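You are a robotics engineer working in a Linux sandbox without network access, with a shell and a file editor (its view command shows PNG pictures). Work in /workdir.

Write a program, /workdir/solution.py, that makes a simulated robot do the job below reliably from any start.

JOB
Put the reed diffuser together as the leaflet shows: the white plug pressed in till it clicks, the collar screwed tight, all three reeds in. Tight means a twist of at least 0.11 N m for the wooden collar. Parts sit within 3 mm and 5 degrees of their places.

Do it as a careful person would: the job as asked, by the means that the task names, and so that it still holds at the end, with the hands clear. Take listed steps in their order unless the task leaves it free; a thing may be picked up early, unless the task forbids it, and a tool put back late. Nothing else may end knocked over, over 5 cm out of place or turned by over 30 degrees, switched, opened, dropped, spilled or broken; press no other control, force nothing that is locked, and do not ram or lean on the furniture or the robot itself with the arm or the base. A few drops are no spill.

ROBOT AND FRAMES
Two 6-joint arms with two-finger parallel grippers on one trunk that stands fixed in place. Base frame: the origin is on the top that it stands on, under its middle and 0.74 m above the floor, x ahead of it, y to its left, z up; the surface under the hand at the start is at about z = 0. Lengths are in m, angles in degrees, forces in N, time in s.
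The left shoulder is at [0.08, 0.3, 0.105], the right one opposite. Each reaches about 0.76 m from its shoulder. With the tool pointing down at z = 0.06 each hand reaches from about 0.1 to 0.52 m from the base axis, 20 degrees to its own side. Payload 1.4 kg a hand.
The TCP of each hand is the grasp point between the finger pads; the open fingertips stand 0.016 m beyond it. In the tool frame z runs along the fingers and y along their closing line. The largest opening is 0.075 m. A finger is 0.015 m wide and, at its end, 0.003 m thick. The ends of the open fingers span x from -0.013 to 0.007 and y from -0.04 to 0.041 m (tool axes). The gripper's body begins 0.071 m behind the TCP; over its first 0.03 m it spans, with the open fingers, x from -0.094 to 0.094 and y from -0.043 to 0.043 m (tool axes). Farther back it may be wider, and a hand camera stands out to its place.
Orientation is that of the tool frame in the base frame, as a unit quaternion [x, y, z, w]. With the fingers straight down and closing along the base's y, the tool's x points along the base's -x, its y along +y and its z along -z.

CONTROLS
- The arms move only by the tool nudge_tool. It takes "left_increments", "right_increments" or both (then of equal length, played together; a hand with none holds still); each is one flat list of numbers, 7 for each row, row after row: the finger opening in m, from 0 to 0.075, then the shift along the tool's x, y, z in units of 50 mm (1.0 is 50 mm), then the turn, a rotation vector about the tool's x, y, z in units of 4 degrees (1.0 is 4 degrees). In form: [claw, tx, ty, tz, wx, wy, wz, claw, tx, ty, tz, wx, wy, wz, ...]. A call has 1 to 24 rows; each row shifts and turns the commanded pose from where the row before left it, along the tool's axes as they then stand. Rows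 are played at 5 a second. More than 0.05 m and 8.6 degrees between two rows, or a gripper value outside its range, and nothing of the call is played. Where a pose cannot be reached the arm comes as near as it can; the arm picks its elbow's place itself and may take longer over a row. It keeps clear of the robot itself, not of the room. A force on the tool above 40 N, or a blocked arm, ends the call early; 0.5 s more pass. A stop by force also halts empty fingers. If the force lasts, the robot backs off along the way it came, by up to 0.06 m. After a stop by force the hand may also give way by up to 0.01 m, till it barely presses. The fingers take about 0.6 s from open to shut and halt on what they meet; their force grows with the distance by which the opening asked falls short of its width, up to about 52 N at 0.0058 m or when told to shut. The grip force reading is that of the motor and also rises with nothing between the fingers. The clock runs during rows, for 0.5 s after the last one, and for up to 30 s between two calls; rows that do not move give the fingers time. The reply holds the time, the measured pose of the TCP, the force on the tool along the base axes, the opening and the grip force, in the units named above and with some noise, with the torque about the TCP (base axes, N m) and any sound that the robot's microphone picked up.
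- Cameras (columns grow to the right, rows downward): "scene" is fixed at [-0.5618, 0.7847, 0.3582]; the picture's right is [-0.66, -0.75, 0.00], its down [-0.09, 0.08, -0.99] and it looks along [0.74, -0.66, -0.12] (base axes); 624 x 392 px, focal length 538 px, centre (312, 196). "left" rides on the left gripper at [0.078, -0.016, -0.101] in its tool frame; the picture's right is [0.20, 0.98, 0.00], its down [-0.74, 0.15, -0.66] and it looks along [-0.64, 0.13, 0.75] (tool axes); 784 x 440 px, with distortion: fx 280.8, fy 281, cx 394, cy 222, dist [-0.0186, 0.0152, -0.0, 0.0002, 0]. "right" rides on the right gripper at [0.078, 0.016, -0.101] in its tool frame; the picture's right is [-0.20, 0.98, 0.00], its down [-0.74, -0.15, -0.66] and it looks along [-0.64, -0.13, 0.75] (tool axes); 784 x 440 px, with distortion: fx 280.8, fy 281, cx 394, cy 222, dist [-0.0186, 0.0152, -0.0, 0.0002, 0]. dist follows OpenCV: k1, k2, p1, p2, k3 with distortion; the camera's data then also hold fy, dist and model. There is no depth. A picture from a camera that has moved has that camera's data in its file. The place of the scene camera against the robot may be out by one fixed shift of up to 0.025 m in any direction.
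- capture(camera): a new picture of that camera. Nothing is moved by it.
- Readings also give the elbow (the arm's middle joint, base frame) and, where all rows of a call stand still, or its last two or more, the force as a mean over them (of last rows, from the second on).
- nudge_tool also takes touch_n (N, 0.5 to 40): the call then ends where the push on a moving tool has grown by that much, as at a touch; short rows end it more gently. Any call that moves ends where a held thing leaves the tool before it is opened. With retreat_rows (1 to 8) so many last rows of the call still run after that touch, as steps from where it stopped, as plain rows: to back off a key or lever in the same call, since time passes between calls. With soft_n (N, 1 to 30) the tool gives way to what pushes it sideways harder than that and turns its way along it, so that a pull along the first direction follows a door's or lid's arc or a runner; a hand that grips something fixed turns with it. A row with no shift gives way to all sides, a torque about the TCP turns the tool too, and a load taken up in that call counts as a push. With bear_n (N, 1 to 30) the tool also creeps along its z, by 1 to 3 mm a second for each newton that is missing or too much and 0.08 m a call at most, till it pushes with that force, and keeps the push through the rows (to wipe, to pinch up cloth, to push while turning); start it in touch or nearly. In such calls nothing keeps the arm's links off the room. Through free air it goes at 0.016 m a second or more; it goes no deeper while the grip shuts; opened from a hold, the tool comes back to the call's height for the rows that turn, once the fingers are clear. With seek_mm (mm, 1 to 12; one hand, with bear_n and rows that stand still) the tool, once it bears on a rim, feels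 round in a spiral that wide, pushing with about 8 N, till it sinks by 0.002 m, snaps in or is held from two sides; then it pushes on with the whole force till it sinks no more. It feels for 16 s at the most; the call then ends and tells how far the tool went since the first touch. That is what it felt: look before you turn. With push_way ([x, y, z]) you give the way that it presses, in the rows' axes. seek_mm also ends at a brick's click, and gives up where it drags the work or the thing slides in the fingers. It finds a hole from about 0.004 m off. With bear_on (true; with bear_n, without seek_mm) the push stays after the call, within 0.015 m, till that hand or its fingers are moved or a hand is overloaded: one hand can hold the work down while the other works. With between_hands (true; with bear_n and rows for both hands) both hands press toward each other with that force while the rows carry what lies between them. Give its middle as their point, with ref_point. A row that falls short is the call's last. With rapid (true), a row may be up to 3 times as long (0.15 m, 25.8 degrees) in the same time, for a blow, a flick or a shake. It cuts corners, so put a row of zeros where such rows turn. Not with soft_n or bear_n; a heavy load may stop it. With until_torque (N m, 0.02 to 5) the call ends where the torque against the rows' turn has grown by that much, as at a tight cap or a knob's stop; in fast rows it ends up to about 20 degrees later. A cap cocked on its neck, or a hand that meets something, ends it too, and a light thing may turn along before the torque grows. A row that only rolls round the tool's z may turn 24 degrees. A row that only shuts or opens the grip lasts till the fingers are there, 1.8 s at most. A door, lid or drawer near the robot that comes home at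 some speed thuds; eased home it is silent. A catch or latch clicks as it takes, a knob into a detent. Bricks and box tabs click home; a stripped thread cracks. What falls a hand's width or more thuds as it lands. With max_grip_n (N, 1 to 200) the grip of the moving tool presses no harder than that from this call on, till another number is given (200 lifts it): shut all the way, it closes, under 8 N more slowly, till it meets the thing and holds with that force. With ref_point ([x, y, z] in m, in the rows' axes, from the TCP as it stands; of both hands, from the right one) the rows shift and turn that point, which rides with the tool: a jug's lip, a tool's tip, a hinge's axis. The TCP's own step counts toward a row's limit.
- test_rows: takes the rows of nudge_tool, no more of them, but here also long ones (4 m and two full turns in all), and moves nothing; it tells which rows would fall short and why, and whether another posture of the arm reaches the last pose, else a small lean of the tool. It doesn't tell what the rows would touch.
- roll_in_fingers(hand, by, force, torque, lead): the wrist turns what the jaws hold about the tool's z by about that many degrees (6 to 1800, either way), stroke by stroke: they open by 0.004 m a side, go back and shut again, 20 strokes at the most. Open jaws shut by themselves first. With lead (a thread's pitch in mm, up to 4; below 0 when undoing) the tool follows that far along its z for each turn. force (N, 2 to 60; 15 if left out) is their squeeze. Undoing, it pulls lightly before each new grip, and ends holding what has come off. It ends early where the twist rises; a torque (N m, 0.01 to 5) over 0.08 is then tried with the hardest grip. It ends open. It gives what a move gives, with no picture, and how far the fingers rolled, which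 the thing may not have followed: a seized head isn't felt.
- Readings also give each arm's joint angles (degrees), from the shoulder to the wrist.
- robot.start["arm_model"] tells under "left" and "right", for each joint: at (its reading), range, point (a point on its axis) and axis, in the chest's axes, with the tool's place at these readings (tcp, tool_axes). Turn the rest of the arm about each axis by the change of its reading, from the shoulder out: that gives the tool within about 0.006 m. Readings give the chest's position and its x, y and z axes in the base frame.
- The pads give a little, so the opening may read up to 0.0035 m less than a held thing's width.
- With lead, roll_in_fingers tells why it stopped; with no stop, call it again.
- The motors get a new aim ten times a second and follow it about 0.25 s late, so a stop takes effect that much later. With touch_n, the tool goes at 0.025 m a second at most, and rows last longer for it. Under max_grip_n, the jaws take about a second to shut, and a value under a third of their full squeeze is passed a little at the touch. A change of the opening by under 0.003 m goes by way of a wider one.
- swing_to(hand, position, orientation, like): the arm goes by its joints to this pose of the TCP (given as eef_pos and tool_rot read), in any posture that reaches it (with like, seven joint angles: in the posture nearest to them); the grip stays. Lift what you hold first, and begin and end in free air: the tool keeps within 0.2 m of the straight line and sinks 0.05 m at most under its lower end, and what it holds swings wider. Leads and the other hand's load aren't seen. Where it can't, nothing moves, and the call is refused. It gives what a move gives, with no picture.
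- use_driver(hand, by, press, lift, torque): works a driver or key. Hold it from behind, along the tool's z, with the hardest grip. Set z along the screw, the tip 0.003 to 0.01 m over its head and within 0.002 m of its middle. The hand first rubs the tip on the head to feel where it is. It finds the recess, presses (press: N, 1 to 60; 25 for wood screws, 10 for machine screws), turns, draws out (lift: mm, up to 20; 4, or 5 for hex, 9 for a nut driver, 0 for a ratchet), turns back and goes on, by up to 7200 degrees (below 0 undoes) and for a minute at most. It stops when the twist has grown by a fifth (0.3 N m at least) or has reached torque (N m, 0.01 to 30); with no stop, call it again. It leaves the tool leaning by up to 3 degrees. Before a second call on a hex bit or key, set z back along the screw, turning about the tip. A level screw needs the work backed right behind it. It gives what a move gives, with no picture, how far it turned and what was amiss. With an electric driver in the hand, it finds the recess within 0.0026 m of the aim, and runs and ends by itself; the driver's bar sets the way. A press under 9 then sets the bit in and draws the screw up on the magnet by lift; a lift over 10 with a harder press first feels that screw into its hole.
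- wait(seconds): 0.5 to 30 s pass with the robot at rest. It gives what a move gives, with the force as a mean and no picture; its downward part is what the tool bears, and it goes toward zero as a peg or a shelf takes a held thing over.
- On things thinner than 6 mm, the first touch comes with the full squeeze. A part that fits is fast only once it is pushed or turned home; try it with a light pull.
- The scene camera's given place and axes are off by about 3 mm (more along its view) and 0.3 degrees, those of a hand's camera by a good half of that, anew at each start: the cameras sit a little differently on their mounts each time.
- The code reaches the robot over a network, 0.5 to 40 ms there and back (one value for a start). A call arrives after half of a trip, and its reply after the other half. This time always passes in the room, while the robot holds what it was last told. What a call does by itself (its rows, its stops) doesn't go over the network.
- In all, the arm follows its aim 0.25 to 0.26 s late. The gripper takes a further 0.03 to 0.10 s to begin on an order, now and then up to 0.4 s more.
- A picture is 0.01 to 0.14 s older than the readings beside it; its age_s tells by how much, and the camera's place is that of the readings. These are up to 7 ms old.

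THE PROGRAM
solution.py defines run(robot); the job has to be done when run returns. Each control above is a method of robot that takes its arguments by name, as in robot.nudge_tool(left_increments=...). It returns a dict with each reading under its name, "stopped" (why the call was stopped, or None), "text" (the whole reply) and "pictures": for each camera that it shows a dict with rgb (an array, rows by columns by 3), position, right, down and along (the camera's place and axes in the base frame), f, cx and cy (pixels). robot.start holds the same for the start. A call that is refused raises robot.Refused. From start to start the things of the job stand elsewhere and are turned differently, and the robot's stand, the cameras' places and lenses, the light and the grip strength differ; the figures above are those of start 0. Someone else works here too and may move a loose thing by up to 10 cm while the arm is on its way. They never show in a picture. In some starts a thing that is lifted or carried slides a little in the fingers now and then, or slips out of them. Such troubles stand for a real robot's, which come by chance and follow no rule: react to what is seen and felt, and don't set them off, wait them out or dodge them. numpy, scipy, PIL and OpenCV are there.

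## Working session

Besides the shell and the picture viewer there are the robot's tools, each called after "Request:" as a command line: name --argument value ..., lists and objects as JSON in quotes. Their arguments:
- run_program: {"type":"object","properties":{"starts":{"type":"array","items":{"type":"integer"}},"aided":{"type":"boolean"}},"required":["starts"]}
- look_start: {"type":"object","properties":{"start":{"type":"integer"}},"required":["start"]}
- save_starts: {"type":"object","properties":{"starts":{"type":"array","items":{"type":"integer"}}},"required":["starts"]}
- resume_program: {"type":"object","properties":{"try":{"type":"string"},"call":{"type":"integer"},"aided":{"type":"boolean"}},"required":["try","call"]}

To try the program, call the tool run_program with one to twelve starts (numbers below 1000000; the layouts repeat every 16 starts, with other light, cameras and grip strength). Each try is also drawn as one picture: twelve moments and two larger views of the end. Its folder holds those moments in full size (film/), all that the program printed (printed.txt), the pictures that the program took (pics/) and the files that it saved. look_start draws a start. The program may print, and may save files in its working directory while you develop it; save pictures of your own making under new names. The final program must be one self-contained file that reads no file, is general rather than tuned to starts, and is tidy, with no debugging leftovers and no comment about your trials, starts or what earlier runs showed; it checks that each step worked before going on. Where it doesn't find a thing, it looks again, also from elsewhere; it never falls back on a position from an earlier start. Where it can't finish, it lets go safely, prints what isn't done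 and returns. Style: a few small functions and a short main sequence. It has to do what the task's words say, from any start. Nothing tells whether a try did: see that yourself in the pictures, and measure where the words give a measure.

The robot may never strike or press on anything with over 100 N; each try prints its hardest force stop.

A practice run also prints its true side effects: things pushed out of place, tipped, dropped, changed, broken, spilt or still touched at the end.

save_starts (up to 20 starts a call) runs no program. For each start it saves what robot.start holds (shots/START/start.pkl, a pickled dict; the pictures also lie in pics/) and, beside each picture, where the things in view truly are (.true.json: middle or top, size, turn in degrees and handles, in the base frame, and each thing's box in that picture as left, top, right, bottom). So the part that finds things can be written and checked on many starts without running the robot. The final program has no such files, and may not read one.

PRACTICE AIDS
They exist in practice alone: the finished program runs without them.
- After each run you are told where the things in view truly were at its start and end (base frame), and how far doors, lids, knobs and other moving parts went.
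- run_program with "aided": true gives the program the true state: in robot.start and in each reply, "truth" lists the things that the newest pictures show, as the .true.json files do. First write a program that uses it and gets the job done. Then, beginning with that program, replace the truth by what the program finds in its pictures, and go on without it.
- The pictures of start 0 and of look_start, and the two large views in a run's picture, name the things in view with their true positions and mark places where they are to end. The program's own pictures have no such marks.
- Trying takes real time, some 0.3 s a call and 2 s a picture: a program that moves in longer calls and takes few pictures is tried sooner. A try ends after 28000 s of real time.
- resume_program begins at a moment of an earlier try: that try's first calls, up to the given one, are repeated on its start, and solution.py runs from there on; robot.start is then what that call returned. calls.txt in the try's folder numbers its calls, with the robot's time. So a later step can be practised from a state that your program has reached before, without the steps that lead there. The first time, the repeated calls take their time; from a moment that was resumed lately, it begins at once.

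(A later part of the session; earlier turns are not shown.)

```bash
cd /workdir; cat src/a_geometry.py src/b_arm.py src/c_view.py
```

```text
import itertools

import cv2
import numpy as np
from scipy.optimize import least_squares
from scipy.spatial.transform import Rotation

UP = np.array([0.0, 0.0, 1.0])


# ---------------------------------------------------------------- geometry

def unit(v):
    return v / np.linalg.norm(v, axis=-1, keepdims=True)


def turn(axis, degrees):
    """The 4 x 4 pose that turns about 'x', 'y' or 'z'."""
    i, j = {"x": (1, 2), "y": (2, 0), "z": (0, 1)}[axis]
    pose = np.eye(4)
    pose[i, i] = pose[j, j] = np.cos(np.radians(degrees))
    pose[j, i] = np.sin(np.radians(degrees))
    pose[i, j] = -pose[j, i]
    return pose


def shift(offset, rotation_degrees=None):
    """The 4 x 4 pose with this offset and, if given, this rotation vector."""
    pose = np.eye(4)
    pose[:3, 3] = offset
    if rotation_degrees is not None:
        pose[:3, :3] = cv2.Rodrigues(np.radians(np.array(rotation_degrees, float)))[0]
    return pose


def carry(pose, points):
    return np.asarray(points) @ pose[:3, :3].T + pose[:3, 3]


def rotation_of(pose):
    return Rotation.from_matrix(pose[:3, :3]).as_rotvec(degrees=True)


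def angle_between(a, b):
    return np.degrees(np.arccos(np.clip(unit(a) @ unit(b), -1, 1)))


def line_between(start, end, step, step_degrees=7.0):
    """Poses along a straight line, without its start."""
    way, twist = end[:3, 3] - start[:3, 3], rotation_of(np.linalg.inv(start) @ end)
    count = int(max(np.linalg.norm(way) / step, np.linalg.norm(twist) / step_degrees)) + 1
    return [shift(way * k / count) @ start @ shift(0, twist * k / count) for k in range(1, count + 1)]


def tool_pose(point, heading, lean):
    """The tool at a point, its fingers leaning from straight down toward the heading."""
    return shift(point) @ turn("z", heading) @ turn("y", 180 - lean)


# ---------------------------------------------------------------- the arms

UPPER_ARM, FOREARM, CRANK, WRIST = 0.264, 0.2525, 13.82, 0.074
WRIST_TO_TCP = np.array([0.0441, 0.0, 0.1666])
JOINT_LOW = np.array([-148.0, -88.0, 2.0, -88.0, 2.0, -118.0])
JOINT_HIGH = np.array([173.0, 118.0, 175.0, 88.0, 178.0, 118.0])
LINK_MASSES = (1.47, 0.98, 0.47, 0.4, 0.6)
OPEN = 0.075

# What the readings leave out, per arm: joint offsets (degrees), the sag of joints 2 to 5 (degrees per N m),
# the shift (m) and turn (degrees) of the camera on its mount, and the shift and lean of the arm's foot.
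ERROR_MEAN = np.array([0.0] * 6 + [0.05, 0.04, 0.4, 0.85] + [0.0] * 11)
ERROR_SPREAD = np.array([3.0] * 6 + [0.015, 0.015, 0.12, 0.2] + [0.0018] * 3 + [0.15] * 3 + [0.004] * 3 + [0.6] * 2)


class Arm:
    """One arm's geometry. Joint angles and poses are true ones unless they are called 'read'."""

    def __init__(self, robot, side):
        self.robot, self.side, self.sign = robot, side, 1 if side == "right" else -1
        self.read_foot = shift([0.06, -0.3 * self.sign, 0.105])
        self.set_error(ERROR_MEAN)
        self.reply = robot.start
        self.opening = OPEN
        read = np.delete(robot.start["arm_model"][side]["at"], 2)
        self.aim = self.tool(read, read=True)
        self.mount = np.linalg.inv(self.aim) @ camera_pose(robot.start["pictures"][side])

    def set_error(self, error):
        self.error = error
        self.foot = self.read_foot @ shift(error[16:19], [*error[19:], 0])
        self.lens_shift, self.lens_turn = shift(error[10:13]), shift(0, error[13:16])

    def links(self, q, read=False):
        """The poses of shoulder, elbow, wrist pitch, wrist centre and TCP."""
        shoulder = (self.read_foot if read else self.foot) @ turn("z", self.sign * q[0]) @ shift([0.02, 0, 0]) @ turn("y", q[1])
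        elbow = shoulder @ shift(UP * UPPER_ARM) @ turn("y", q[2] - CRANK)
        pitch = elbow @ shift(UP * FOREARM) @ turn("y", q[3] + CRANK)
        wrist = pitch @ shift(UP * WRIST) @ turn("x", self.sign * (q[4] - 90))
        return shoulder, elbow, pitch, wrist, wrist @ turn("z", self.sign * q[5]) @ shift(WRIST_TO_TCP)

    def tool(self, q, read=False):
        return self.links(q, read)[-1]

    def solve(self, pose, read=False):
        """The joint angles of a tool pose, whatever their ranges; NaN where it is too far."""
        pose = np.linalg.inv(self.read_foot if read else self.foot) @ pose
        wrist = carry(pose, -WRIST_TO_TCP)
        yaw = np.degrees(np.arctan2(wrist[1], wrist[0]))
        rest = turn("z", -yaw) @ pose
        pitch = np.degrees(np.arctan2(rest[0, 2], rest[2, 2])) % 360
        sway = -np.degrees(np.arcsin(np.clip(rest[1, 2], -1, 1)))
        rest = turn("x", -sway) @ turn("y", -pitch) @ rest
        out = np.hypot(*wrist[:2]) - 0.02 - WRIST * np.sin(np.radians(pitch))
        up = wrist[2] - WRIST * np.cos(np.radians(pitch))
        bend = (out ** 2 + up ** 2 - UPPER_ARM ** 2 - FOREARM ** 2) / (2 * UPPER_ARM * FOREARM)
        if abs(bend) > 0.98:
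            return np.full(6, np.nan)
        shoulder = np.degrees(np.arctan2(out, up) - np.arctan2(FOREARM * np.sqrt(1 - bend ** 2), UPPER_ARM + FOREARM * bend))
        elbow = np.degrees(np.arccos(bend)) + CRANK
        roll = np.degrees(np.arctan2(rest[1, 0], rest[0, 0]))
        return np.array([self.sign * yaw, shoulder, elbow, pitch - shoulder - elbow, 90 + self.sign * sway, self.sign * roll])

    def weight_torques(self, q):
        """The torque of the arm's weight on joints 2 to 5."""
        links = self.links(q)
        at = [link[:3, 3] for link in links[:4]]
        centres = [(a + b) / 2 for a, b in zip(at, at[1:])] + [carry(links[3], UP * d) for d in (0.01, 0.08)]
        axes = [links[0][:3, 1]] * 3 + [self.sign * links[3][:3, 0]]
        levers = [np.array(LINK_MASSES[j:]) @ (centres[j:] - at[j]) for j in range(4)]
        return np.array([9.81 * (axis[1] * lever[0] - axis[0] * lever[1]) for axis, lever in zip(axes, levers)])

    def deviation(self, q):
        """True joint angles less read ones."""
        return self.error[:6] + np.r_[0, self.error[6:10] * self.weight_torques(q), 0]

    def read_pose(self):
        reply = self.reply
        return shift(reply[self.side + "_eef_pos"], Rotation.from_quat(reply[self.side + "_tool_rot"]).as_rotvec(degrees=True))

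    def joints(self, read_pose=None):
        read = self.solve(self.read_pose() if read_pose is None else read_pose, read=True)
        return read + self.deviation(read)

    def pose(self):
        return self.tool(self.joints())

    def aimed_pose(self):
        return self.tool(self.joints(self.aim))

    def lens(self):
        """The camera's pose in the tool frame."""
        return self.lens_shift @ self.mount @ self.lens_turn

    def spare_range(self, q):
        """Degrees left till the first joint is at its end."""
        read = q - self.error[:6] - np.r_[0, self.error[6:10] * [6.0, 4.5, 0.3, 0.0], 0]
        return -np.inf if np.isnan(q[0]) else min((read - JOINT_LOW).min(), (JOINT_HIGH - read).min())

    def rows(self, path):
        """The rows of nudge_tool that lead through these joint angles."""
        rows = []
        for q in path:
            aim = self.tool(q - self.deviation(q), read=True)
            step = np.linalg.inv(self.aim) @ aim
            rows.append([self.opening, *step[:3, 3] / 0.05, *rotation_of(step) / 4])
            self.aim = aim
        return rows

    def play(self, path, still=0, **options):
        """Moves through these joint angles. Returns why it was stopped, if it was."""
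        rows = self.rows(path) + [[self.opening] + [0] * 6] * still
        for first in range(0, len(rows), 24):
            increments = np.ravel(rows[first:first + 24]).tolist()
            self.reply = self.robot.nudge_tool(**{self.side + "_increments": increments}, **options)
            if self.reply["stopped"]:
                self.aim = self.read_pose()
                return self.reply["stopped"]
        return None

    def move(self, pose, step=0.03, **options):
        return self.play([self.solve(p) for p in line_between(self.aimed_pose(), pose, step)], **options)

    def swing(self, *stations, **options):
        """Moves joint by joint through these stations."""
        path = [self.joints(self.aim)]
        for station in stations:
            start = path[-1]
            for count in itertools.count(1):
                leg = np.linspace(start, station, count + 1)
                steps = [np.linalg.inv(self.tool(a)) @ self.tool(b) for a, b in zip(leg, leg[1:])]
                if all(np.linalg.norm(s[:3, 3]) < 0.035 and np.linalg.norm(rotation_of(s)) < 8 for s in steps):
                    break
            path.extend(leg[1:])
        return self.play(path[1:], **options)

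    def look(self):
        self.reply = self.robot.wait(seconds=0.5)
        return View(self, self.robot.capture(camera=self.side)["pictures"][self.side])


# ---------------------------------------------------------------- pictures

FINGER_CORNERS = np.array([[-0.003, 0, 0.016], [0.004, 0, 0.016], [0.004, 0.003, 0.016], [-0.012, 0, 0], [-0.045, 0, -0.061],
                           [0.007, 0, -0.061], [0.007, 0.028, -0.061], [0.007, 0.028, -0.075], [-0.045, 0, -0.075]])
BODY_CORNERS = np.array(list(itertools.product((-0.06, -0.003), (-0.06, 0.06), (-0.1, -0.063))))


def camera_pose(picture):
    axes = np.array([picture["right"], picture["down"], picture["along"]]).T
    return shift(picture["position"], Rotation.from_matrix(axes).as_rotvec(degrees=True))


class View:
    """A picture of a hand's camera and where it was taken."""

    def __init__(self, arm, picture):
        self.arm, self.rgb, self.opening = arm, picture["rgb"], arm.opening
        self.focal = np.array([picture["f"], picture.get("fy", picture["f"])])
        self.centre = np.array([picture["cx"], picture["cy"]])
        self.distortion = np.array(picture.get("dist", np.zeros(5)), float)
        self.read = arm.solve(camera_pose(picture) @ np.linalg.inv(arm.mount), read=True)
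        self.place()
        self.tones = np.sqrt(self.rgb.astype(np.float32) / 255)
        self.free = self.mask_gripper()

    def place(self, play=0.0):
        self.tool = self.arm.tool(self.read + self.arm.deviation(self.read) + play)
        self.pose = self.tool @ self.arm.lens()
        self.origin = self.pose[:3, 3]

    def project(self, points):
        """Pixels of points in the base frame; what is behind the camera lands far outside."""
        local = (np.asarray(points) - self.origin) @ self.pose[:3, :3]
        flat = np.clip(local[..., :2] / np.maximum(local[..., 2:], 1e-6), -3, 3)
        radius2 = (flat ** 2).sum(-1, keepdims=True)
        return flat * (1 + self.distortion[0] * radius2 + self.distortion[1] * radius2 ** 2) * self.focal + self.centre

    def local_rays(self, pixels):
        matrix = np.array([[self.focal[0], 0, self.centre[0]], [0, self.focal[1], self.centre[1]], [0, 0, 1]])
        flat = cv2.undistortPoints(np.array(pixels, float).reshape(-1, 1, 2), matrix, self.distortion).reshape(-1, 2)
        return unit(np.c_[flat, np.ones(len(flat))])

    def rays(self, pixels):
        return self.local_rays(pixels) @ self.pose[:3, :3].T

    def colours(self, pixels):
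        """The colours at these pixels, interpolated, on a scale where shade matters little."""
        return sample(self.tones, pixels)

    def shows(self, points):
        """Which of these points lie in the picture and not behind the own gripper."""
        return sample(self.free, self.project(points)) > 0.99

    def mask_gripper(self):
        free = np.ones(self.rgb.shape[:2], np.float32)
        finger = FINGER_CORNERS + [0, self.opening / 2, 0]
        for corners in (finger, finger * [1, -1, 1], BODY_CORNERS):
            outline = cv2.convexHull(self.project(carry(self.tool, corners)).astype(np.int32))
            cv2.fillConvexPoly(free, outline, 0)
        return cv2.erode(free, np.ones((7, 7)), borderValue=0)


def sample(image, pixels):
    grid = np.asarray(pixels, np.float32).reshape(-1, 2)
    padded = np.resize(grid, (len(grid) // 1024 + 1, 1024, 2)) if len(grid) else np.zeros((1, 1, 2), np.float32)
    values = cv2.remap(image, padded, None, cv2.INTER_LINEAR)
    return values.reshape(-1, *image.shape[2:])[:len(grid)].reshape(np.shape(pixels)[:-1] + image.shape[2:])
```

```bash
cd /workdir; cat src/d_calibrate.py src/e_plan.py src/f_fit.py
```

```text
# ---------------------------------------------------------------- self-calibration

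JOINT_PLAY = 0.07


def features(view):
    gray = cv2.cvtColor(view.rgb, cv2.COLOR_RGB2GRAY)
    sift = cv2.SIFT_create(2500, contrastThreshold=0.008, enable_precise_upscale=True)
    points, looks = sift.detectAndCompute(gray, cv2.erode(view.free, np.ones((7, 7))).astype(np.uint8))
    return view.local_rays([p.pt for p in points]), np.sqrt(looks / looks.sum(1, keepdims=True))


def match_views(views):
    """For each feature that two pictures share: their numbers and its rays in both cameras."""
    found, matches = [features(view) for view in views], []
    for a, b in itertools.combinations(range(len(views)), 2):
        likeness = found[a][1] @ found[b][1].T
        own, best = np.arange(len(likeness)), likeness.argmax(1)
        first = likeness[own, best]
        mutual = likeness.max(0)[best] == first
        likeness[own, best] = 0
        sure = mutual & (1 - first < 0.6 * (1 - likeness.max(1)))
        matches.append((np.full(sure.sum(), a), np.full(sure.sum(), b), found[a][0][sure], found[b][0][best[sure]]))
    return [np.concatenate(column) for column in zip(*matches)]


def crossing(first, second, matches):
    """For each match, given the camera poses for its two sides: the place where its rays meet, by how many
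    radians they miss each other, and by how many they miss meeting on the table."""
    a, b, ray_a, ray_b = matches
    ray_a, ray_b = np.einsum("nij,nj->ni", first[a, :3, :3], ray_a), np.einsum("nij,nj->ni", second[b, :3, :3], ray_b)
    eye_a, eye_b = first[a, :3, 3], second[b, :3, 3]
    base, normal = eye_b - eye_a, np.cross(ray_a, ray_b)
    spread = np.linalg.norm(normal, axis=1) + 1e-9
    depth_a, depth_b = ((np.cross(base, ray) * normal).sum(1) / spread ** 2 for ray in (ray_b, ray_a))
    places = (eye_a + ray_a * depth_a[:, None] + eye_b + ray_b * depth_b[:, None]) / 2
    scale = np.hypot(depth_a, depth_b) + 1e-9
    apart = np.where(np.minimum(depth_a, depth_b) > 0.08, (base * normal).sum(1) / spread / scale, 1.0)
    on_table = (places[:, 0] > -0.1) & (places[:, 0] < 0.45) & (abs(places[:, 1]) < 0.5) & (abs(places[:, 2]) < 0.025) & (abs(apart) < 0.005)
    return places, apart, np.where(on_table, places[:, 2] * spread / scale, 1.0)


def calibrate(arms, views):
    """Finds each arm's errors from features that the pictures share. Returns the places of those features."""
    matches, count = match_views(views), len(ERROR_MEAN)
    spread = np.r_[ERROR_SPREAD, ERROR_SPREAD, np.full(6 * len(views), JOINT_PLAY)]
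    nudges = [shift(step[:3], np.degrees(step[3:])) for step in np.eye(6) * 1e-6]

    def poses_for(x):
        for arm, error in zip(arms, (x * spread)[:2 * count].reshape(2, -1)):
            arm.set_error(ERROR_MEAN + error)
        for view, play in zip(views, (x * spread)[2 * count:].reshape(-1, 6)):
            view.place(play)
        return np.array([view.pose for view in views])

    def misses(first, second):
        return np.concatenate(crossing(first, second, matches)[1:])

    x = np.zeros(len(spread))
    still = np.linalg.inv(poses_for(x))
    moves = np.array([still @ poses_for(step) for step in np.eye(len(x)) * 1e-3]).reshape(-1, 4, 4)
    slopes = np.c_[moves[:, :3, 3], Rotation.from_matrix(moves[:, :3, :3]).as_rotvec()].reshape(len(x), -1).T / 1e-3
    columns = np.tile(np.c_[matches[0][:, None] * 6 + np.arange(6), matches[1][:, None] * 6 + np.arange(6)], (2, 1))
    for pixels in (30, 20, 12, 8, 5, 3, 2, 2, 1.5, 1.5, 1, 1, 0.7, 0.7, 0.7, 0.7, 0.7):
        poses, tolerance = poses_for(x), pixels / views[0].focal[0]
        miss = misses(poses, poses)
        change = np.array([misses(poses @ n, poses) for n in nudges] + [misses(poses, poses @ n) for n in nudges]).T - miss[:, None]
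        weight = (abs(change).max(1) < 1e-3) / (1 + (miss / tolerance) ** 2) / tolerance
        jacobian = np.zeros((len(miss), 6 * len(views)))
        np.put_along_axis(jacobian, columns, change * weight[:, None] / 1e-6, axis=1)
        normal, gradient = slopes.T @ (jacobian.T @ jacobian) @ slopes, slopes.T @ (jacobian.T @ (miss * weight))
        x -= np.linalg.solve(normal + np.eye(len(x)), gradient + x)
    poses = poses_for(x)
    places, apart, _ = crossing(poses, poses, matches)
    return places[abs(apart) < tolerance]


# ---------------------------------------------------------------- keeping clear

# Balls (x, y, z, radius) in the tool frame; those of a finger are counted from its pad.
FINGER_BALLS = np.array([[-0.001, 0.002, 0.012, 0.004], [-0.003, 0.003, 0.0, 0.008], [-0.007, 0.006, -0.019, 0.012],
                         [-0.011, 0.010, -0.039, 0.017], [-0.008, 0.014, -0.062, 0.017], [-0.04, 0.014, -0.06, 0.02],
                         [-0.075, 0.014, -0.068, 0.018]])
BODY_BALLS = np.array([[x, y, -0.086, 0.023] for x in (-0.018, -0.07) for y in (-0.025, 0.025)]
                      + [[-0.044, 0, z, 0.033] for z in (-0.12, -0.16)] + [[0.01, 0, -0.115, 0.015], [0.045, 0, -0.11, 0.018]])
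TRUNK = [([0, 0, 0], [0, 0, 0.05], 0.055), ([0, 0, 0.05], [-0.15, 0, 0.6], 0.03)]


def balls_of(arm, q, opening, load):
    """The arm as balls: the hand with its load first, then wrist, forearm and upper arm."""
    shoulder, elbow, pitch, wrist, tool = arm.links(q)
    finger = FINGER_BALLS + [0, opening / 2, 0, 0]
    hand = np.vstack([finger, finger * [1, -1, 1, 1], BODY_BALLS, [*arm.mount[:3, 3] + [0.002, 0, -0.003], 0.02], *load])
    centres = [carry(tool, hand[:, :3]), carry(pitch, [[0, 0, 0], [-0.06, 0, WRIST]]),
               carry(elbow, [[-0.055 * (1 - k / 5), 0, 0.05 * k] for k in range(5)]),
               carry(shoulder, [[0, 0, 0.053 * k] for k in range(6)])]
    return np.vstack(centres), np.r_[hand[:, 3], 0.042, 0.038, 0.06, [0.04] * 4, 0.055, [0.042] * 4, 0.055]


def distance_to_rods(points, rods):
    """From each point to the nearest of some round-ended rods (one end, other end, radius)."""
    start, end, radius = (np.array(column, float) for column in zip(*rods))
    way, offset = end - start, points[:, None] - start
    along = np.clip((offset * way).sum(2) / ((way ** 2).sum(1) + 1e-12), 0, 1)
    return (np.linalg.norm(offset - along[..., None] * way, axis=2) - radius).min(1)


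class Room:
    """What the arms must not touch: table, trunk, leaflet, each other, and loose things as rods."""

    def __init__(self, arms):
        self.arms, self.things, self.leaflet = arms, {}, None

    def distance_to_leaflet(self, points):
        local = carry(np.linalg.inv(self.leaflet), points)
        slope = np.arctan2(0.0965, 0.265)
        faces = [(abs(local[:, 0]) - 0.0965) * np.cos(slope) + local[:, 2] * np.sin(slope), abs(local[:, 1]) - 0.215, local[:, 2] - 0.265]
        return np.maximum(np.linalg.norm(np.maximum(faces, 0), axis=0) * 0.9, np.max(faces, axis=0))

    def gauge(self, arm, opening=None, skip=(), load=(), alone=False):
        """A function that tells the arm's clearance at given joint angles."""
        opening = arm.opening if opening is None else opening
        rods = TRUNK + [rod for name, own in self.things.items() if name not in skip for rod in own]
        if not alone:
            other = self.arms[arm is self.arms[0]]
            rods += [(c, c, r + 0.01) for c, r in zip(*balls_of(other, other.joints(), other.opening, ()))]
        rods.append((*carry(arm.foot, [-UP * 0.1, -UP * 0.04]), 0.05))

        def clearance(q):
            if not arm.spare_range(q) > 0.5:
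                return -1.0
            centres, radii = balls_of(arm, q, opening, load)
            free = np.minimum(distance_to_rods(centres, rods), self.distance_to_leaflet(centres))
            free = np.minimum(free, np.minimum(0.62 - centres[:, 0], centres[:, 2] + 0.01))[:-6]
            own = distance_to_rods(centres[:-13], [(centres[-6], centres[-1], 0.05)])
            return min((free - radii[:-6]).min(), (own - radii[:-13]).min())
        return clearance


def find_route(clearance, start, goal, margin=0.02):
    """Stations in joint space from start to goal that keep the margin, or None."""
    ends = [(start, min(clearance(start), margin) - 0.002), (goal, min(clearance(goal), margin) - 0.002)]

    def is_free(a, b):
        count = int(abs(b - a).max() / 2) + 2
        for q in np.linspace(a, b, count)[np.argsort(np.arange(count) % 5, kind="stable")]:
            if clearance(q) < min(margin, *(least + abs(q - end).max() * 0.001 for end, least in ends)):
                return False
        return True

    if is_free(start, goal):
        return [goal]
    random = np.random.default_rng(0)
    trees = [[[start]], [[goal]]]
    for attempt in range(500):
        grown, other = trees[attempt % 2], trees[1 - attempt % 2]
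        target = start + (goal - start) * random.random() + random.normal([0, -12, -5, -5, 0, 0], [15, 15, 15, 12, 15, 25])
        branch = min(grown, key=lambda b: np.linalg.norm(b[-1] - target))
        target = branch[-1] + (target - branch[-1]) * random.uniform(0.3, 1)
        if clearance(target) > 0 and is_free(branch[-1], target):
            grown.append(branch + [target])
            near = min(other, key=lambda b: np.linalg.norm(b[-1] - target))
            if is_free(target, near[-1]):
                route = (grown[-1] + near[::-1])[::1 if attempt % 2 == 0 else -1]
                for k in range(len(route) - 2, 0, -1):
                    if is_free(route[k - 1], route[k + 1]):
                        del route[k]
                return route[1:]
    return None


# ---------------------------------------------------------------- fitting round parts to pictures

class Shape:
    """A round part as tubes (inner radius, outer radius, bottom, top), with z from the middle of its top face."""

    def __init__(self, tubes, circles):
        self.tubes, self.circles = np.array(tubes) / 1000, np.array(circles) / 1000
        self.radius, self.height = self.tubes[:, 1].max(), -self.tubes[:, 2].min()

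    def edges(self, eye):
        """The points of its edges that can be seen from a place in its own frame, and their directions."""
        angles = np.linspace(0, 2 * np.pi, 48, endpoint=False)
        outward = np.c_[np.cos(angles), np.sin(angles), 0 * angles]
        points = [outward * radius + UP * z for radius, z in self.circles]
        tangents = [np.cross(UP, outward)] * len(self.circles)
        for _, radius, bottom, top in self.tubes:
            if np.hypot(*eye[:2]) > 2 * radius:
                heights = np.arange(bottom + 0.002, top - 0.001, 0.002)
                for angle in np.arctan2(eye[1], eye[0]) + np.array([1, -1]) * np.arccos(radius / np.hypot(*eye[:2])):
                    points.append(radius * np.array([np.cos(angle), np.sin(angle), 0]) + UP * heights[:, None])
                    tangents.append(np.tile(UP, (len(heights), 1)))
        points, tangents = np.vstack(points), np.vstack(tangents)
        seen = ~self.hides(points, eye)
        return points[seen], tangents[seen]

    def hides(self, points, eye):
        steps = points[:, None] + unit(eye - points)[:, None] * np.geomspace(0.0004, 0.05, 30)[:, None]
        radius, z = np.hypot(steps[..., 0], steps[..., 1])[..., None], steps[..., 2:]
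        inner, outer, bottom, top = self.tubes.T
        return ((radius > inner) & (radius < outer - 1e-5) & (z > bottom) & (z < top)).any((1, 2))


def edge_pixels(view, shape, pose):
    """The edge points in view: in the part's frame, in the picture, and their normals there."""
    points, tangents = shape.edges(carry(np.linalg.inv(pose), view.origin))
    shown = view.shows(carry(pose, points))
    points, tangents = points[shown], tangents[shown]
    pixels = view.project(carry(pose, points))
    along = unit(view.project(carry(pose, points + 1e-4 * tangents)) - pixels)
    return points, pixels, along[:, ::-1] * [1, -1]


def contrast(view, pixels, normals):
    """How much the colour changes across the normals."""
    return np.linalg.norm(view.colours(pixels + normals) - view.colours(pixels - normals), axis=-1)


def nearest_edges(view, pixels, normals, reach):
    """How far along each normal the best edge lies, and its contrast."""
    offsets = np.arange(-2 * reach, 2 * reach + 0.01, 0.25)
    probes = pixels[:, None] + normals[:, None] * offsets[:, None]
    strength = sum(contrast(view, probes + side * normals[:, None, ::-1] * [1, -1], normals[:, None]) for side in (-1, 0, 1)) / 3
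    padded = np.pad(strength, ((0, 0), (1, 1)), constant_values=9)
    peaks = (strength >= padded[:, :-2]) & (strength >= padded[:, 2:])
    best = (peaks * np.minimum(strength, 0.1 + strength / 4) * np.exp(-(offsets / reach) ** 2 / 2)).argmax(1)
    rows = np.arange(len(pixels))
    return offsets[best], strength[rows, best] * peaks[rows, best]


def fit_shape(views, shape, pose, spread=(0.004, 0.004, 0.004, 5, 5), reaches=(4, 3, 2, 1.5, 1, 1)):
    """Lays a part's edges onto those in the pictures. Spread is how well its shift (m) and lean (degrees) are known.
    Returns the pose and the share of its edges that were found."""
    spread, x = np.array(spread), np.zeros(5)

    def posed(x):
        return shift(pose[:3, 3] + (x * spread)[:3], [*(x * spread)[3:], 0]) @ shift(-pose[:3, 3]) @ pose

    def misses(x):
        return np.concatenate([((view.project(carry(posed(x), points)) - pixels) * normals).sum(1) - offsets
                               for view, points, pixels, normals, offsets, _ in seen])

    for reach in reaches:
        seen = [(view, *edge_pixels(view, shape, posed(x))) for view in views]
        seen = [(*s, *nearest_edges(s[0], s[2], s[3], reach)) for s in seen if len(s[1])]
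        if not seen:
            return pose, 0.0
        strength = np.concatenate([s[5] for s in seen])
        for _ in range(3):
            miss = misses(x)
            weight = np.minimum(strength / 0.1, 1) ** 2 / (1 + (miss / reach * 2) ** 2) / reach ** 2
            slopes = np.array([misses(x + step) - miss for step in np.eye(5) * 1e-3]).T / 1e-3
            x = x - np.linalg.solve(slopes.T * weight @ slopes + np.eye(5), slopes.T * weight @ miss + x)
    return posed(x), np.mean((abs(misses(x)) < 1) & (strength > 0.04))


PLUG = Shape([(9.5, 15, -8, 0), (9.5, 12, -20, -8)], [(15, 0), (9.5, 0), (15, -8)])
COLLAR = Shape([(11, 21.5, -4, 0), (17.5, 21.5, -29, -4)], [(21.5, 0), (11, 0), (21.5, -29)])
RIM = Shape([(15.4, 15.5, -1, 0)], [(15.5, 0), (13, 0)])
```

```bash
cd /workdir; cat dev/tools.py dev/x3.py dev/off.py; cat runs/005_start9/printed.txt | cut -c1-400; cat runs/005_start9/calls.txt | cut -c1-150 | tail -50
```

```text
import pickle, time
np.set_printoptions(precision=4, suppress=True, linewidth=170)
PARK = np.array([-10, -25, 85, 80, 90, 0.])
SURVEY = [[34, -3, 81, 82, 58, 67], [39, -1, 90, 76, 62, 99], [35, 16, 41, 83, 51, 101], [-5, -10, 83, 83, 92, -108], [53, -25, 115, 74, 130, -108],
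          [55, -6, 74, 80, 97, -93], [-15, -29, 99, 77, 80, -102], [57, -16, 92, 78, 74, -13]]
class Rec:
    def __init__(s, robot):
        s.robot, s.start, s.Refused, s.log = robot, robot.start, robot.Refused, [('start', {}, robot.start)]
    def __getattr__(s, name):
        def call(**kw):
            r = getattr(s.robot, name)(**kw); s.log.append((name, kw, r)); return r
        return call
    def dump(s, **extra):
        pickle.dump(dict(log=s.log, **extra), open('log.pkl', 'wb'))
def survey(arms):
    views = []
    for arm in arms:
        views.append(View(arm, arm.robot.start['pictures'][arm.side]))
        p = arm.pose()[:3, 3]
        arm.move(tool_pose(p + UP * 0.03, 0, 10)); arm.move(tool_pose([p[0] - 0.01, p[1], 0.27], 0, 35))
        arm.swing(PARK)
    for arm in arms:
        for q in SURVEY:
            arm.swing(np.array(q, float)); views.append(arm.look())
        arm.swing(PARK)
    return views
def truth_of(robot):
    out = {}
    for _, _, r in robot.log:
        if r.get('truth'):
            reeds = [t for t in r['truth'] if t['name'] == 'diffuser reed']
            for t in r['truth']: out[t['name']] = t
            if len(reeds) == 3: out['reeds'] = reeds
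    return out
def true_room(robot, arms):
    T = truth_of(robot); room = Room(arms); lf = T['diffuser leaflet']
    room.leaflet = shift([*lf['centre'][:2], 0]) @ turn('z', lf['yaw'] + 90)
    for n, k, r in (('diffuser bottle', 'bottle', .031), ('neck plug', 'plug', .018), ('wooden collar', 'collar', .026)):
        c = np.array(T[n]['centre']); h = T[n]['size'][2] / 2
        room.things[k] = [(c - UP * h, c + UP * (h - r * .6), r)]
    for i, t in enumerate(T['reeds']):
        c = np.array(t['centre']); room.things[f'reed{i}'] = [(c - UP * .087, c + UP * .087, .006)]
    return room
def travel(room, arm, goal, **kw):
    q = arm.solve(goal) if goal.ndim == 2 else goal
    g = room.gauge(arm, **kw); assert g(q) > 0, ('blocked', g(q), q)
    route = find_route(g, arm.joints(arm.aim), q); assert route is not None
    s = arm.swing(*route)
    if s: print('STOP', s)
def begin(robot, key):
    """Calibrates, or in a resumed run loads the cached calibration."""
    robot = Rec(robot); path = f'/workdir/dev/cache_{key}.pkl'
    if 'arm_model' in robot.start and robot.start['t'] < 1:
        arms = [Arm(robot, s) for s in ('left', 'right')]
        calibrate(arms, survey(arms))
        pickle.dump((robot.start, [a.error for a in arms], [r for r in robot.log if r[0] == 'capture' and r[2].get('truth')]), open(path, 'wb'))
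    else:
        now = robot.start; start, errors, log = pickle.load(open(path, 'rb')); robot.start = start
        robot.log = [(a, b, {'truth': c['truth']}) for a, b, c in log] + robot.log
        arms = [Arm(robot, s) for s in ('left', 'right')]
        now = robot.wait(seconds=0.5)
        for a, e in zip(arms, errors): a.set_error(e); a.reply = now; a.aim = a.read_pose()
    return robot, arms
def state(arm, tag=''):
    r = arm.reply; d = arm.read_pose()[:3, 3] - arm.aim[:3, 3]
    odd = {k: v for k, v in r.items() if not any(k.startswith(x) for x in ('text', 'truth', 'pictures', 'chest', 'left_', 'right_', 'left joints', 'right joints')) and k != 't' and v}
    print(tag, 't', r['t'], 'p', (arm.pose()[:3, 3] * 1000).round(1), 'lag', (d * 1000).round(1), 'F', r.get(arm.side + '_mean force', r[arm.side + '_contact_force']), 'M', r[arm.side + '_moment'], 'w', r[arm.side + '_gripper_width'], r[arm.side + '_grip_force'], odd or '')
def tr(robot, *names):
    T = truth_of(robot); print('   truth', [(T[n]['centre'], T[n]['yaw'], T[n]['tilt']) for n in names])
def settle(arm, pose, tol=0.0005, n=3):
    for _ in range(n):
        err = pose @ np.linalg.inv(arm.pose()); d = pose[:3, 3] - arm.pose()[:3, 3]
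        if np.linalg.norm(d) < tol: break
        arm.move(shift(d * .8) @ arm.aimed_pose())
def run(robot):
    robot, arms = begin(robot, 9); L, R = arms
    room = true_room(robot, arms); T = truth_of(robot); off = np.array([.007, .003, 0])
    try:
        c = np.array([*T['neck plug']['centre'][:2], .02]) + off
        b = np.array([*T['diffuser bottle']['centre'][:2], .1]) + off
        travel(room, R, tool_pose(b + [0.02, -0.13, 0.09], 85, 35)); vr = R.look()
        L.opening = 0.05
        travel(room, L, tool_pose(c + UP * 0.04, 0, 0)); v = L.look()
        P, q = fit_shape([v], PLUG, shift(c), (.004, .004, .001, .5, .5)); print('plug', P[:3, 3], q)
        G = tool_pose(P[:3, 3] + UP * 0.009, 0, 0); L.move(G, step=.01); state(L); settle(L, G); state(L)
        v = L.look(); P, q = fit_shape([v], PLUG, P); print('in hand', (np.linalg.inv(v.tool) @ P)[:3, 2:].T.ravel(), q)
        L.opening = 0.0; L.play([], still=5, max_grip_n=30); state(L, 'shut'); L.opening = L.reply['left_gripper_width']
        v = View(L, robot.capture(camera='left')['pictures']['left']); L.opening = 0
        P, q = fit_shape([v], PLUG, P); H = np.linalg.inv(v.tool) @ P; print('in hand', H[:3, 2:].T.ravel(), q)
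        L.move(shift(UP * 0.11) @ G); state(L)
        G = tool_pose(b + UP * 0.04, -40, 0); L.move(G); state(L)
        L.opening = 0.03; v = L.look(); L.opening = 0; vr = R.look(); tr(robot, 'neck plug', 'diffuser bottle')
        P, q = fit_shape([v], PLUG, v.tool @ H); H = np.linalg.inv(v.tool) @ P; print('in hand', H[:3, 2:].T.ravel(), q, P[:3, 2:].T.ravel())
        Q, q = fit_shape([vr], PLUG, P); print('by right', Q[:3, 2:].T.ravel(), q)
        for vs in ([v], [vr], [v, vr]):
            B, q = fit_shape(vs, RIM, shift(b), (.004, .004, .001, .5, .5)); print('rim', B[:3, 3], q)
        G = shift(B[:3, 3] + UP * .023 - P[:3, 3]) @ v.tool; L.move(G); settle(L, G); state(L); L.look(); R.look(); tr(robot, 'neck plug', 'diffuser bottle')
        for f in (3, 6, 10, 15, 20, 30):
            s = L.play([], still=8, bear_n=f); state(L, f'bear {f}'); R.look(); tr(robot, 'neck plug', 'diffuser bottle')
    finally:
        robot.dump(errors=[a.error for a in arms])
import glob, json, sys
for f in sorted(glob.glob('/workdir/src/[a-y]_*.py')): exec(compile(open(f).read(), f, 'exec'))
import pickle, time
np.set_printoptions(precision=4, suppress=True, linewidth=170)
def load(run, cache=None):
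    d = pickle.load(open(f'/workdir/runs/{run}/log.pkl', 'rb')); log = d['log']
    class R: start = pickle.load(open(f'/workdir/dev/cache_{cache}.pkl', 'rb'))[0] if cache is not None else log[0][2]
    arms = [Arm(R, s) for s in ('left', 'right')]
    for a, e in zip(arms, d['errors']): a.set_error(np.r_[e, np.zeros(21 - len(e))])
    views = []; truth = {}
    for i, (name, kw, r) in enumerate(log):
        for a in arms:
            if name == 'nudge_tool' and a.side + '_increments' in kw: a.opening = kw[a.side + '_increments'][-7]
        if r.get('truth'):
            truth = dict(truth); truth.update({t['name']: t for t in r['truth']}); rs = [t for t in r['truth'] if t['name'] == 'diffuser reed']
            if len(rs) == 3: truth['reeds'] = rs
        if name == 'capture' and kw['camera'] != 'scene':
            v = View(arms[kw['camera'] == 'right'], r['pictures'][kw['camera']]); v.truth = truth; v.index = i; views.append(v)
    return arms, views, d
def zoom(view, point, span, size=380, curves=(), gamma=1.0):
    """A virtual upright camera aimed at the point."""
    point = np.array(point, float); z = unit(point - view.origin); x = np.cross(z, UP) if abs(z[2]) < .985 else -view.pose[:3, 0]; x = unit(x - z * (x @ z)); y = np.cross(z, x)
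    g = (np.arange(size) - size / 2 + .5) / size * span
    uv = view.project(point + g[None, :, None] * x + g[:, None, None] * y).astype(np.float32)
    im = cv2.remap(view.rgb, uv[..., 0], uv[..., 1], cv2.INTER_CUBIC); im = (255 * (im / 255.) ** gamma).astype(np.uint8)
    for c in curves:
        d = np.asarray(c) - view.origin; d = d * (np.linalg.norm(point - view.origin) / (d @ z))[:, None]
        for p in np.c_[d @ x, d @ y] / span * size + size / 2 - .5: cv2.circle(im, tuple((p * 16).astype(int).tolist()), 10, (0, 255, 0), -1, cv2.LINE_AA, 4)
    return im
def sheet(tiles, cols, path='/tmp/a.png'):
    tiles = list(tiles) + [np.zeros_like(tiles[0])] * (-len(tiles) % cols)
    cv2.imwrite(path, np.vstack([np.hstack(tiles[i:i + cols]) for i in range(0, len(tiles), cols)])[..., ::-1])
def ring(c, r, n=24): a = np.arange(n) * 2 * np.pi / n; return np.array(c) + r * np.c_[np.cos(a), np.sin(a), 0 * a]
def edges3d(view, shape, pose): return carry(pose, edge_pixels(view, shape, pose)[0])
plug [0.3266 0.0834 0.02  ] 0.9274193548387096
 t 92.7 p [325.2  83.3  29.5] lag [-1.4 -0.   0.5] F [1.0, -2.2, 1.1] M [0.05, 0.02, 0.0] w 0.0501 0.0 
 t 94.1 p [327.   83.3  28.9] lag [-1.6  0.1  0.1] F [-2.6, 1.6, 0.6] M [0.0, 0.0, 0.02] w 0.0501 0.0 
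in hand [ 0.0299 -0.0165 -0.9994  0.0001  0.0008  0.0104] 0.8387096774193549
shut t 97.8 p [327.   82.8  28.8] lag [-1.6 -0.4  0. ] F [-0.34, 0.27, 0.16] M [-0.02, 0.02, -0.03] w 0.0288 28.8 
in hand [ 0.0311 -0.006  -0.9995 -0.0007 -0.0002  0.0105] 0.9139784946236559
 t 99.2 p [326.1  83.3 138.3] lag [-0.5 -0.1 -0.7] F [-4.2, 3.6, -2.6] M [0.01, -0.02, 0.0] w 0.0288 28.2 
 t 101.0 p [218.4  44.  138.8] lag [12.3  4.7 -1.3] F [1.9, 3.5, -0.4] M [0.02, -0.05, 0.02] w 0.0288 28.7 {'left hand out of reach, approached as far as the arm can': 'row 6 (row 6: the arm would meet the other arm; short by 0.013 m and 4.0 degrees)'}
   truth [([0.211, 0.041, 0.12], 46.0, 0), ([0.199, 0.036, 0.05], 112.0, 0)]
in hand [ 0.017   0.0097 -0.9998 -0.001  -0.0002  0.0113] 0.865979381443299 [-0.0082  0.0195  0.9998  0.2197  0.0428  0.1278]
by right [-0.0828 -0.0047  0.9966  0.2185  0.0438  0.1288] 0.35074626865671643
rim [0.2071 0.0381 0.0993] 0.6063829787234043
rim [0.2072 0.0417 0.0998] 0.8333333333333334
rim [0.2067 0.0387 0.1008] 0.6105263157894737
 t 106.3 p [219.3  40.4 133.9] lag [45.3  2.8 -3.7] F [2.3, -2.3, 1.0] M [-0.11, -0.09, -0.02] w 0.0288 28.7 {'left hand out of reach, approached as far as the arm can': 'row 1 (row 1: the arm would meet the other arm; short by 0.011 m and 0.0 degrees)'}
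   truth [([0.213, 0.036, 0.115], 50.0, 1), ([0.199, 0.036, 0.05], 112.0, 0)]
bear 3 t 109.3 p [219.3  40.4 133.7] lag [45.3  2.8 -3.9] F [2.9, -1.5, 2.4] M [-0.07, -0.05, 0.01] w 0.0288 28.6 {'left hand out of reach, approached as far as the arm can': "row 1 (row 1: the arm would meet the robot's body; short by 0.0 m and 0.0 degrees)"}
   truth [([0.213, 0.036, 0.115], 50.0, 1), ([0.199, 0.036, 0.05], 112.0, 0)]
bear 6 t 111.1 p [219.8  40.1 132.8] lag [45.8  2.4 -4.8] F [1.8, -0.8, 1.9] M [-0.1, -0.09, 0.0] w 0.0288 27.9 {'left hand out of reach, approached as far as the arm can': "row 1 (row 1: the arm would meet the robot's body; short by 0.0 m and 0.0 degrees)"}
   truth [([0.213, 0.036, 0.114], 50.0, 2), ([0.199, 0.036, 0.05], 112.0, 0)]
bear 10 t 112.9 p [219.8  39.9 131.8] lag [45.8  2.2 -5.8] F [-0.7, 3.8, -1.1] M [-0.15, -0.09, -0.01] w 0.0288 28.9 {'left hand out of reach, approached as far as the arm can': "row 1 (row 1: the arm would meet the robot's body; short by 0.0 m and 0.0 degrees)"}
   truth [([0.213, 0.035, 0.113], 50.0, 2), ([0.199, 0.036, 0.05], 112.0, 0)]
bear 15 t 114.8 p [219.9  39.6 131.4] lag [45.9  1.9 -6.3] F [1.6, 0.0, 2.6] M [-0.09, -0.06, -0.02] w 0.0288 28.8 {'left hand out of reach, approached as far as the arm can': "row 1 (row 1: the arm would meet the robot's body; short by 0.0 m and 0.0 degrees)"}
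   truth [([0.213, 0.035, 0.113], 50.0, 2), ([0.199, 0.036, 0.05], 112.0, 0)]
bear 20 t 116.6 p [219.8  39.7 131.4] lag [45.8  2.  -6.3] F [2.0, -0.1, 2.4] M [-0.16, -0.11, -0.03] w 0.0288 28.7 {'left hand out of reach, approached as far as the arm can': "row 1 (row 1: the arm would meet the robot's body; short by 0.0 m and 0.0 degrees)"}
   truth [([0.213, 0.035, 0.113], 49.0, 2), ([0.199, 0.036, 0.05], 112.0, 0)]
bear 30 t 118.4 p [219.7  39.8 131. ] lag [45.7  2.1 -6.6] F [1.1, 1.0, 2.3] M [-0.09, -0.08, -0.03] w 0.0288 28.8 {'left hand out of reach, approached as far as the arm can': "row 1 (row 1: the arm would meet the robot's body; short by 0.0 m and 0.0 degrees)"}
   truth [([0.213, 0.035, 0.113], 49.0, 2), ([0.199, 0.036, 0.05], 112.0, 0)]
52 66.3 s capture
53 69.1 s nudge_tool
54 70.1 s wait
55 70.2 s capture
56 73.2 s nudge_tool
57 85.8 s nudge_tool
58 86.9 s wait
59 86.9 s capture
60 90.2 s nudge_tool
61 91.2 s wait
62 91.2 s capture
63 92.7 s nudge_tool
64 93.4 s nudge_tool
65 94.1 s nudge_tool
66 95.2 s wait
67 95.2 s capture
68 97.8 s nudge_tool
69 97.8 s capture
70 99.2 s nudge_tool
71 101.0 s nudge_tool
72 102.0 s wait
73 102.0 s capture
74 103.1 s wait
75 103.1 s capture
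76 104.1 s nudge_tool
77 104.9 s nudge_tool
78 105.6 s nudge_tool
79 106.3 s nudge_tool
80 107.4 s wait
81 107.4 s capture
82 108.5 s wait
83 108.5 s capture
84 109.3 s nudge_tool
85 110.3 s wait
86 110.3 s capture
87 111.1 s nudge_tool
88 112.1 s wait
89 112.2 s capture
90 112.9 s nudge_tool
91 114.0 s wait
92 114.0 s capture
93 114.8 s nudge_tool
94 115.8 s wait
95 115.8 s capture
96 116.6 s nudge_tool
97 117.6 s wait
98 117.7 s capture
99 118.4 s nudge_tool
100 119.5 s wait
101 119.5 s capture
```

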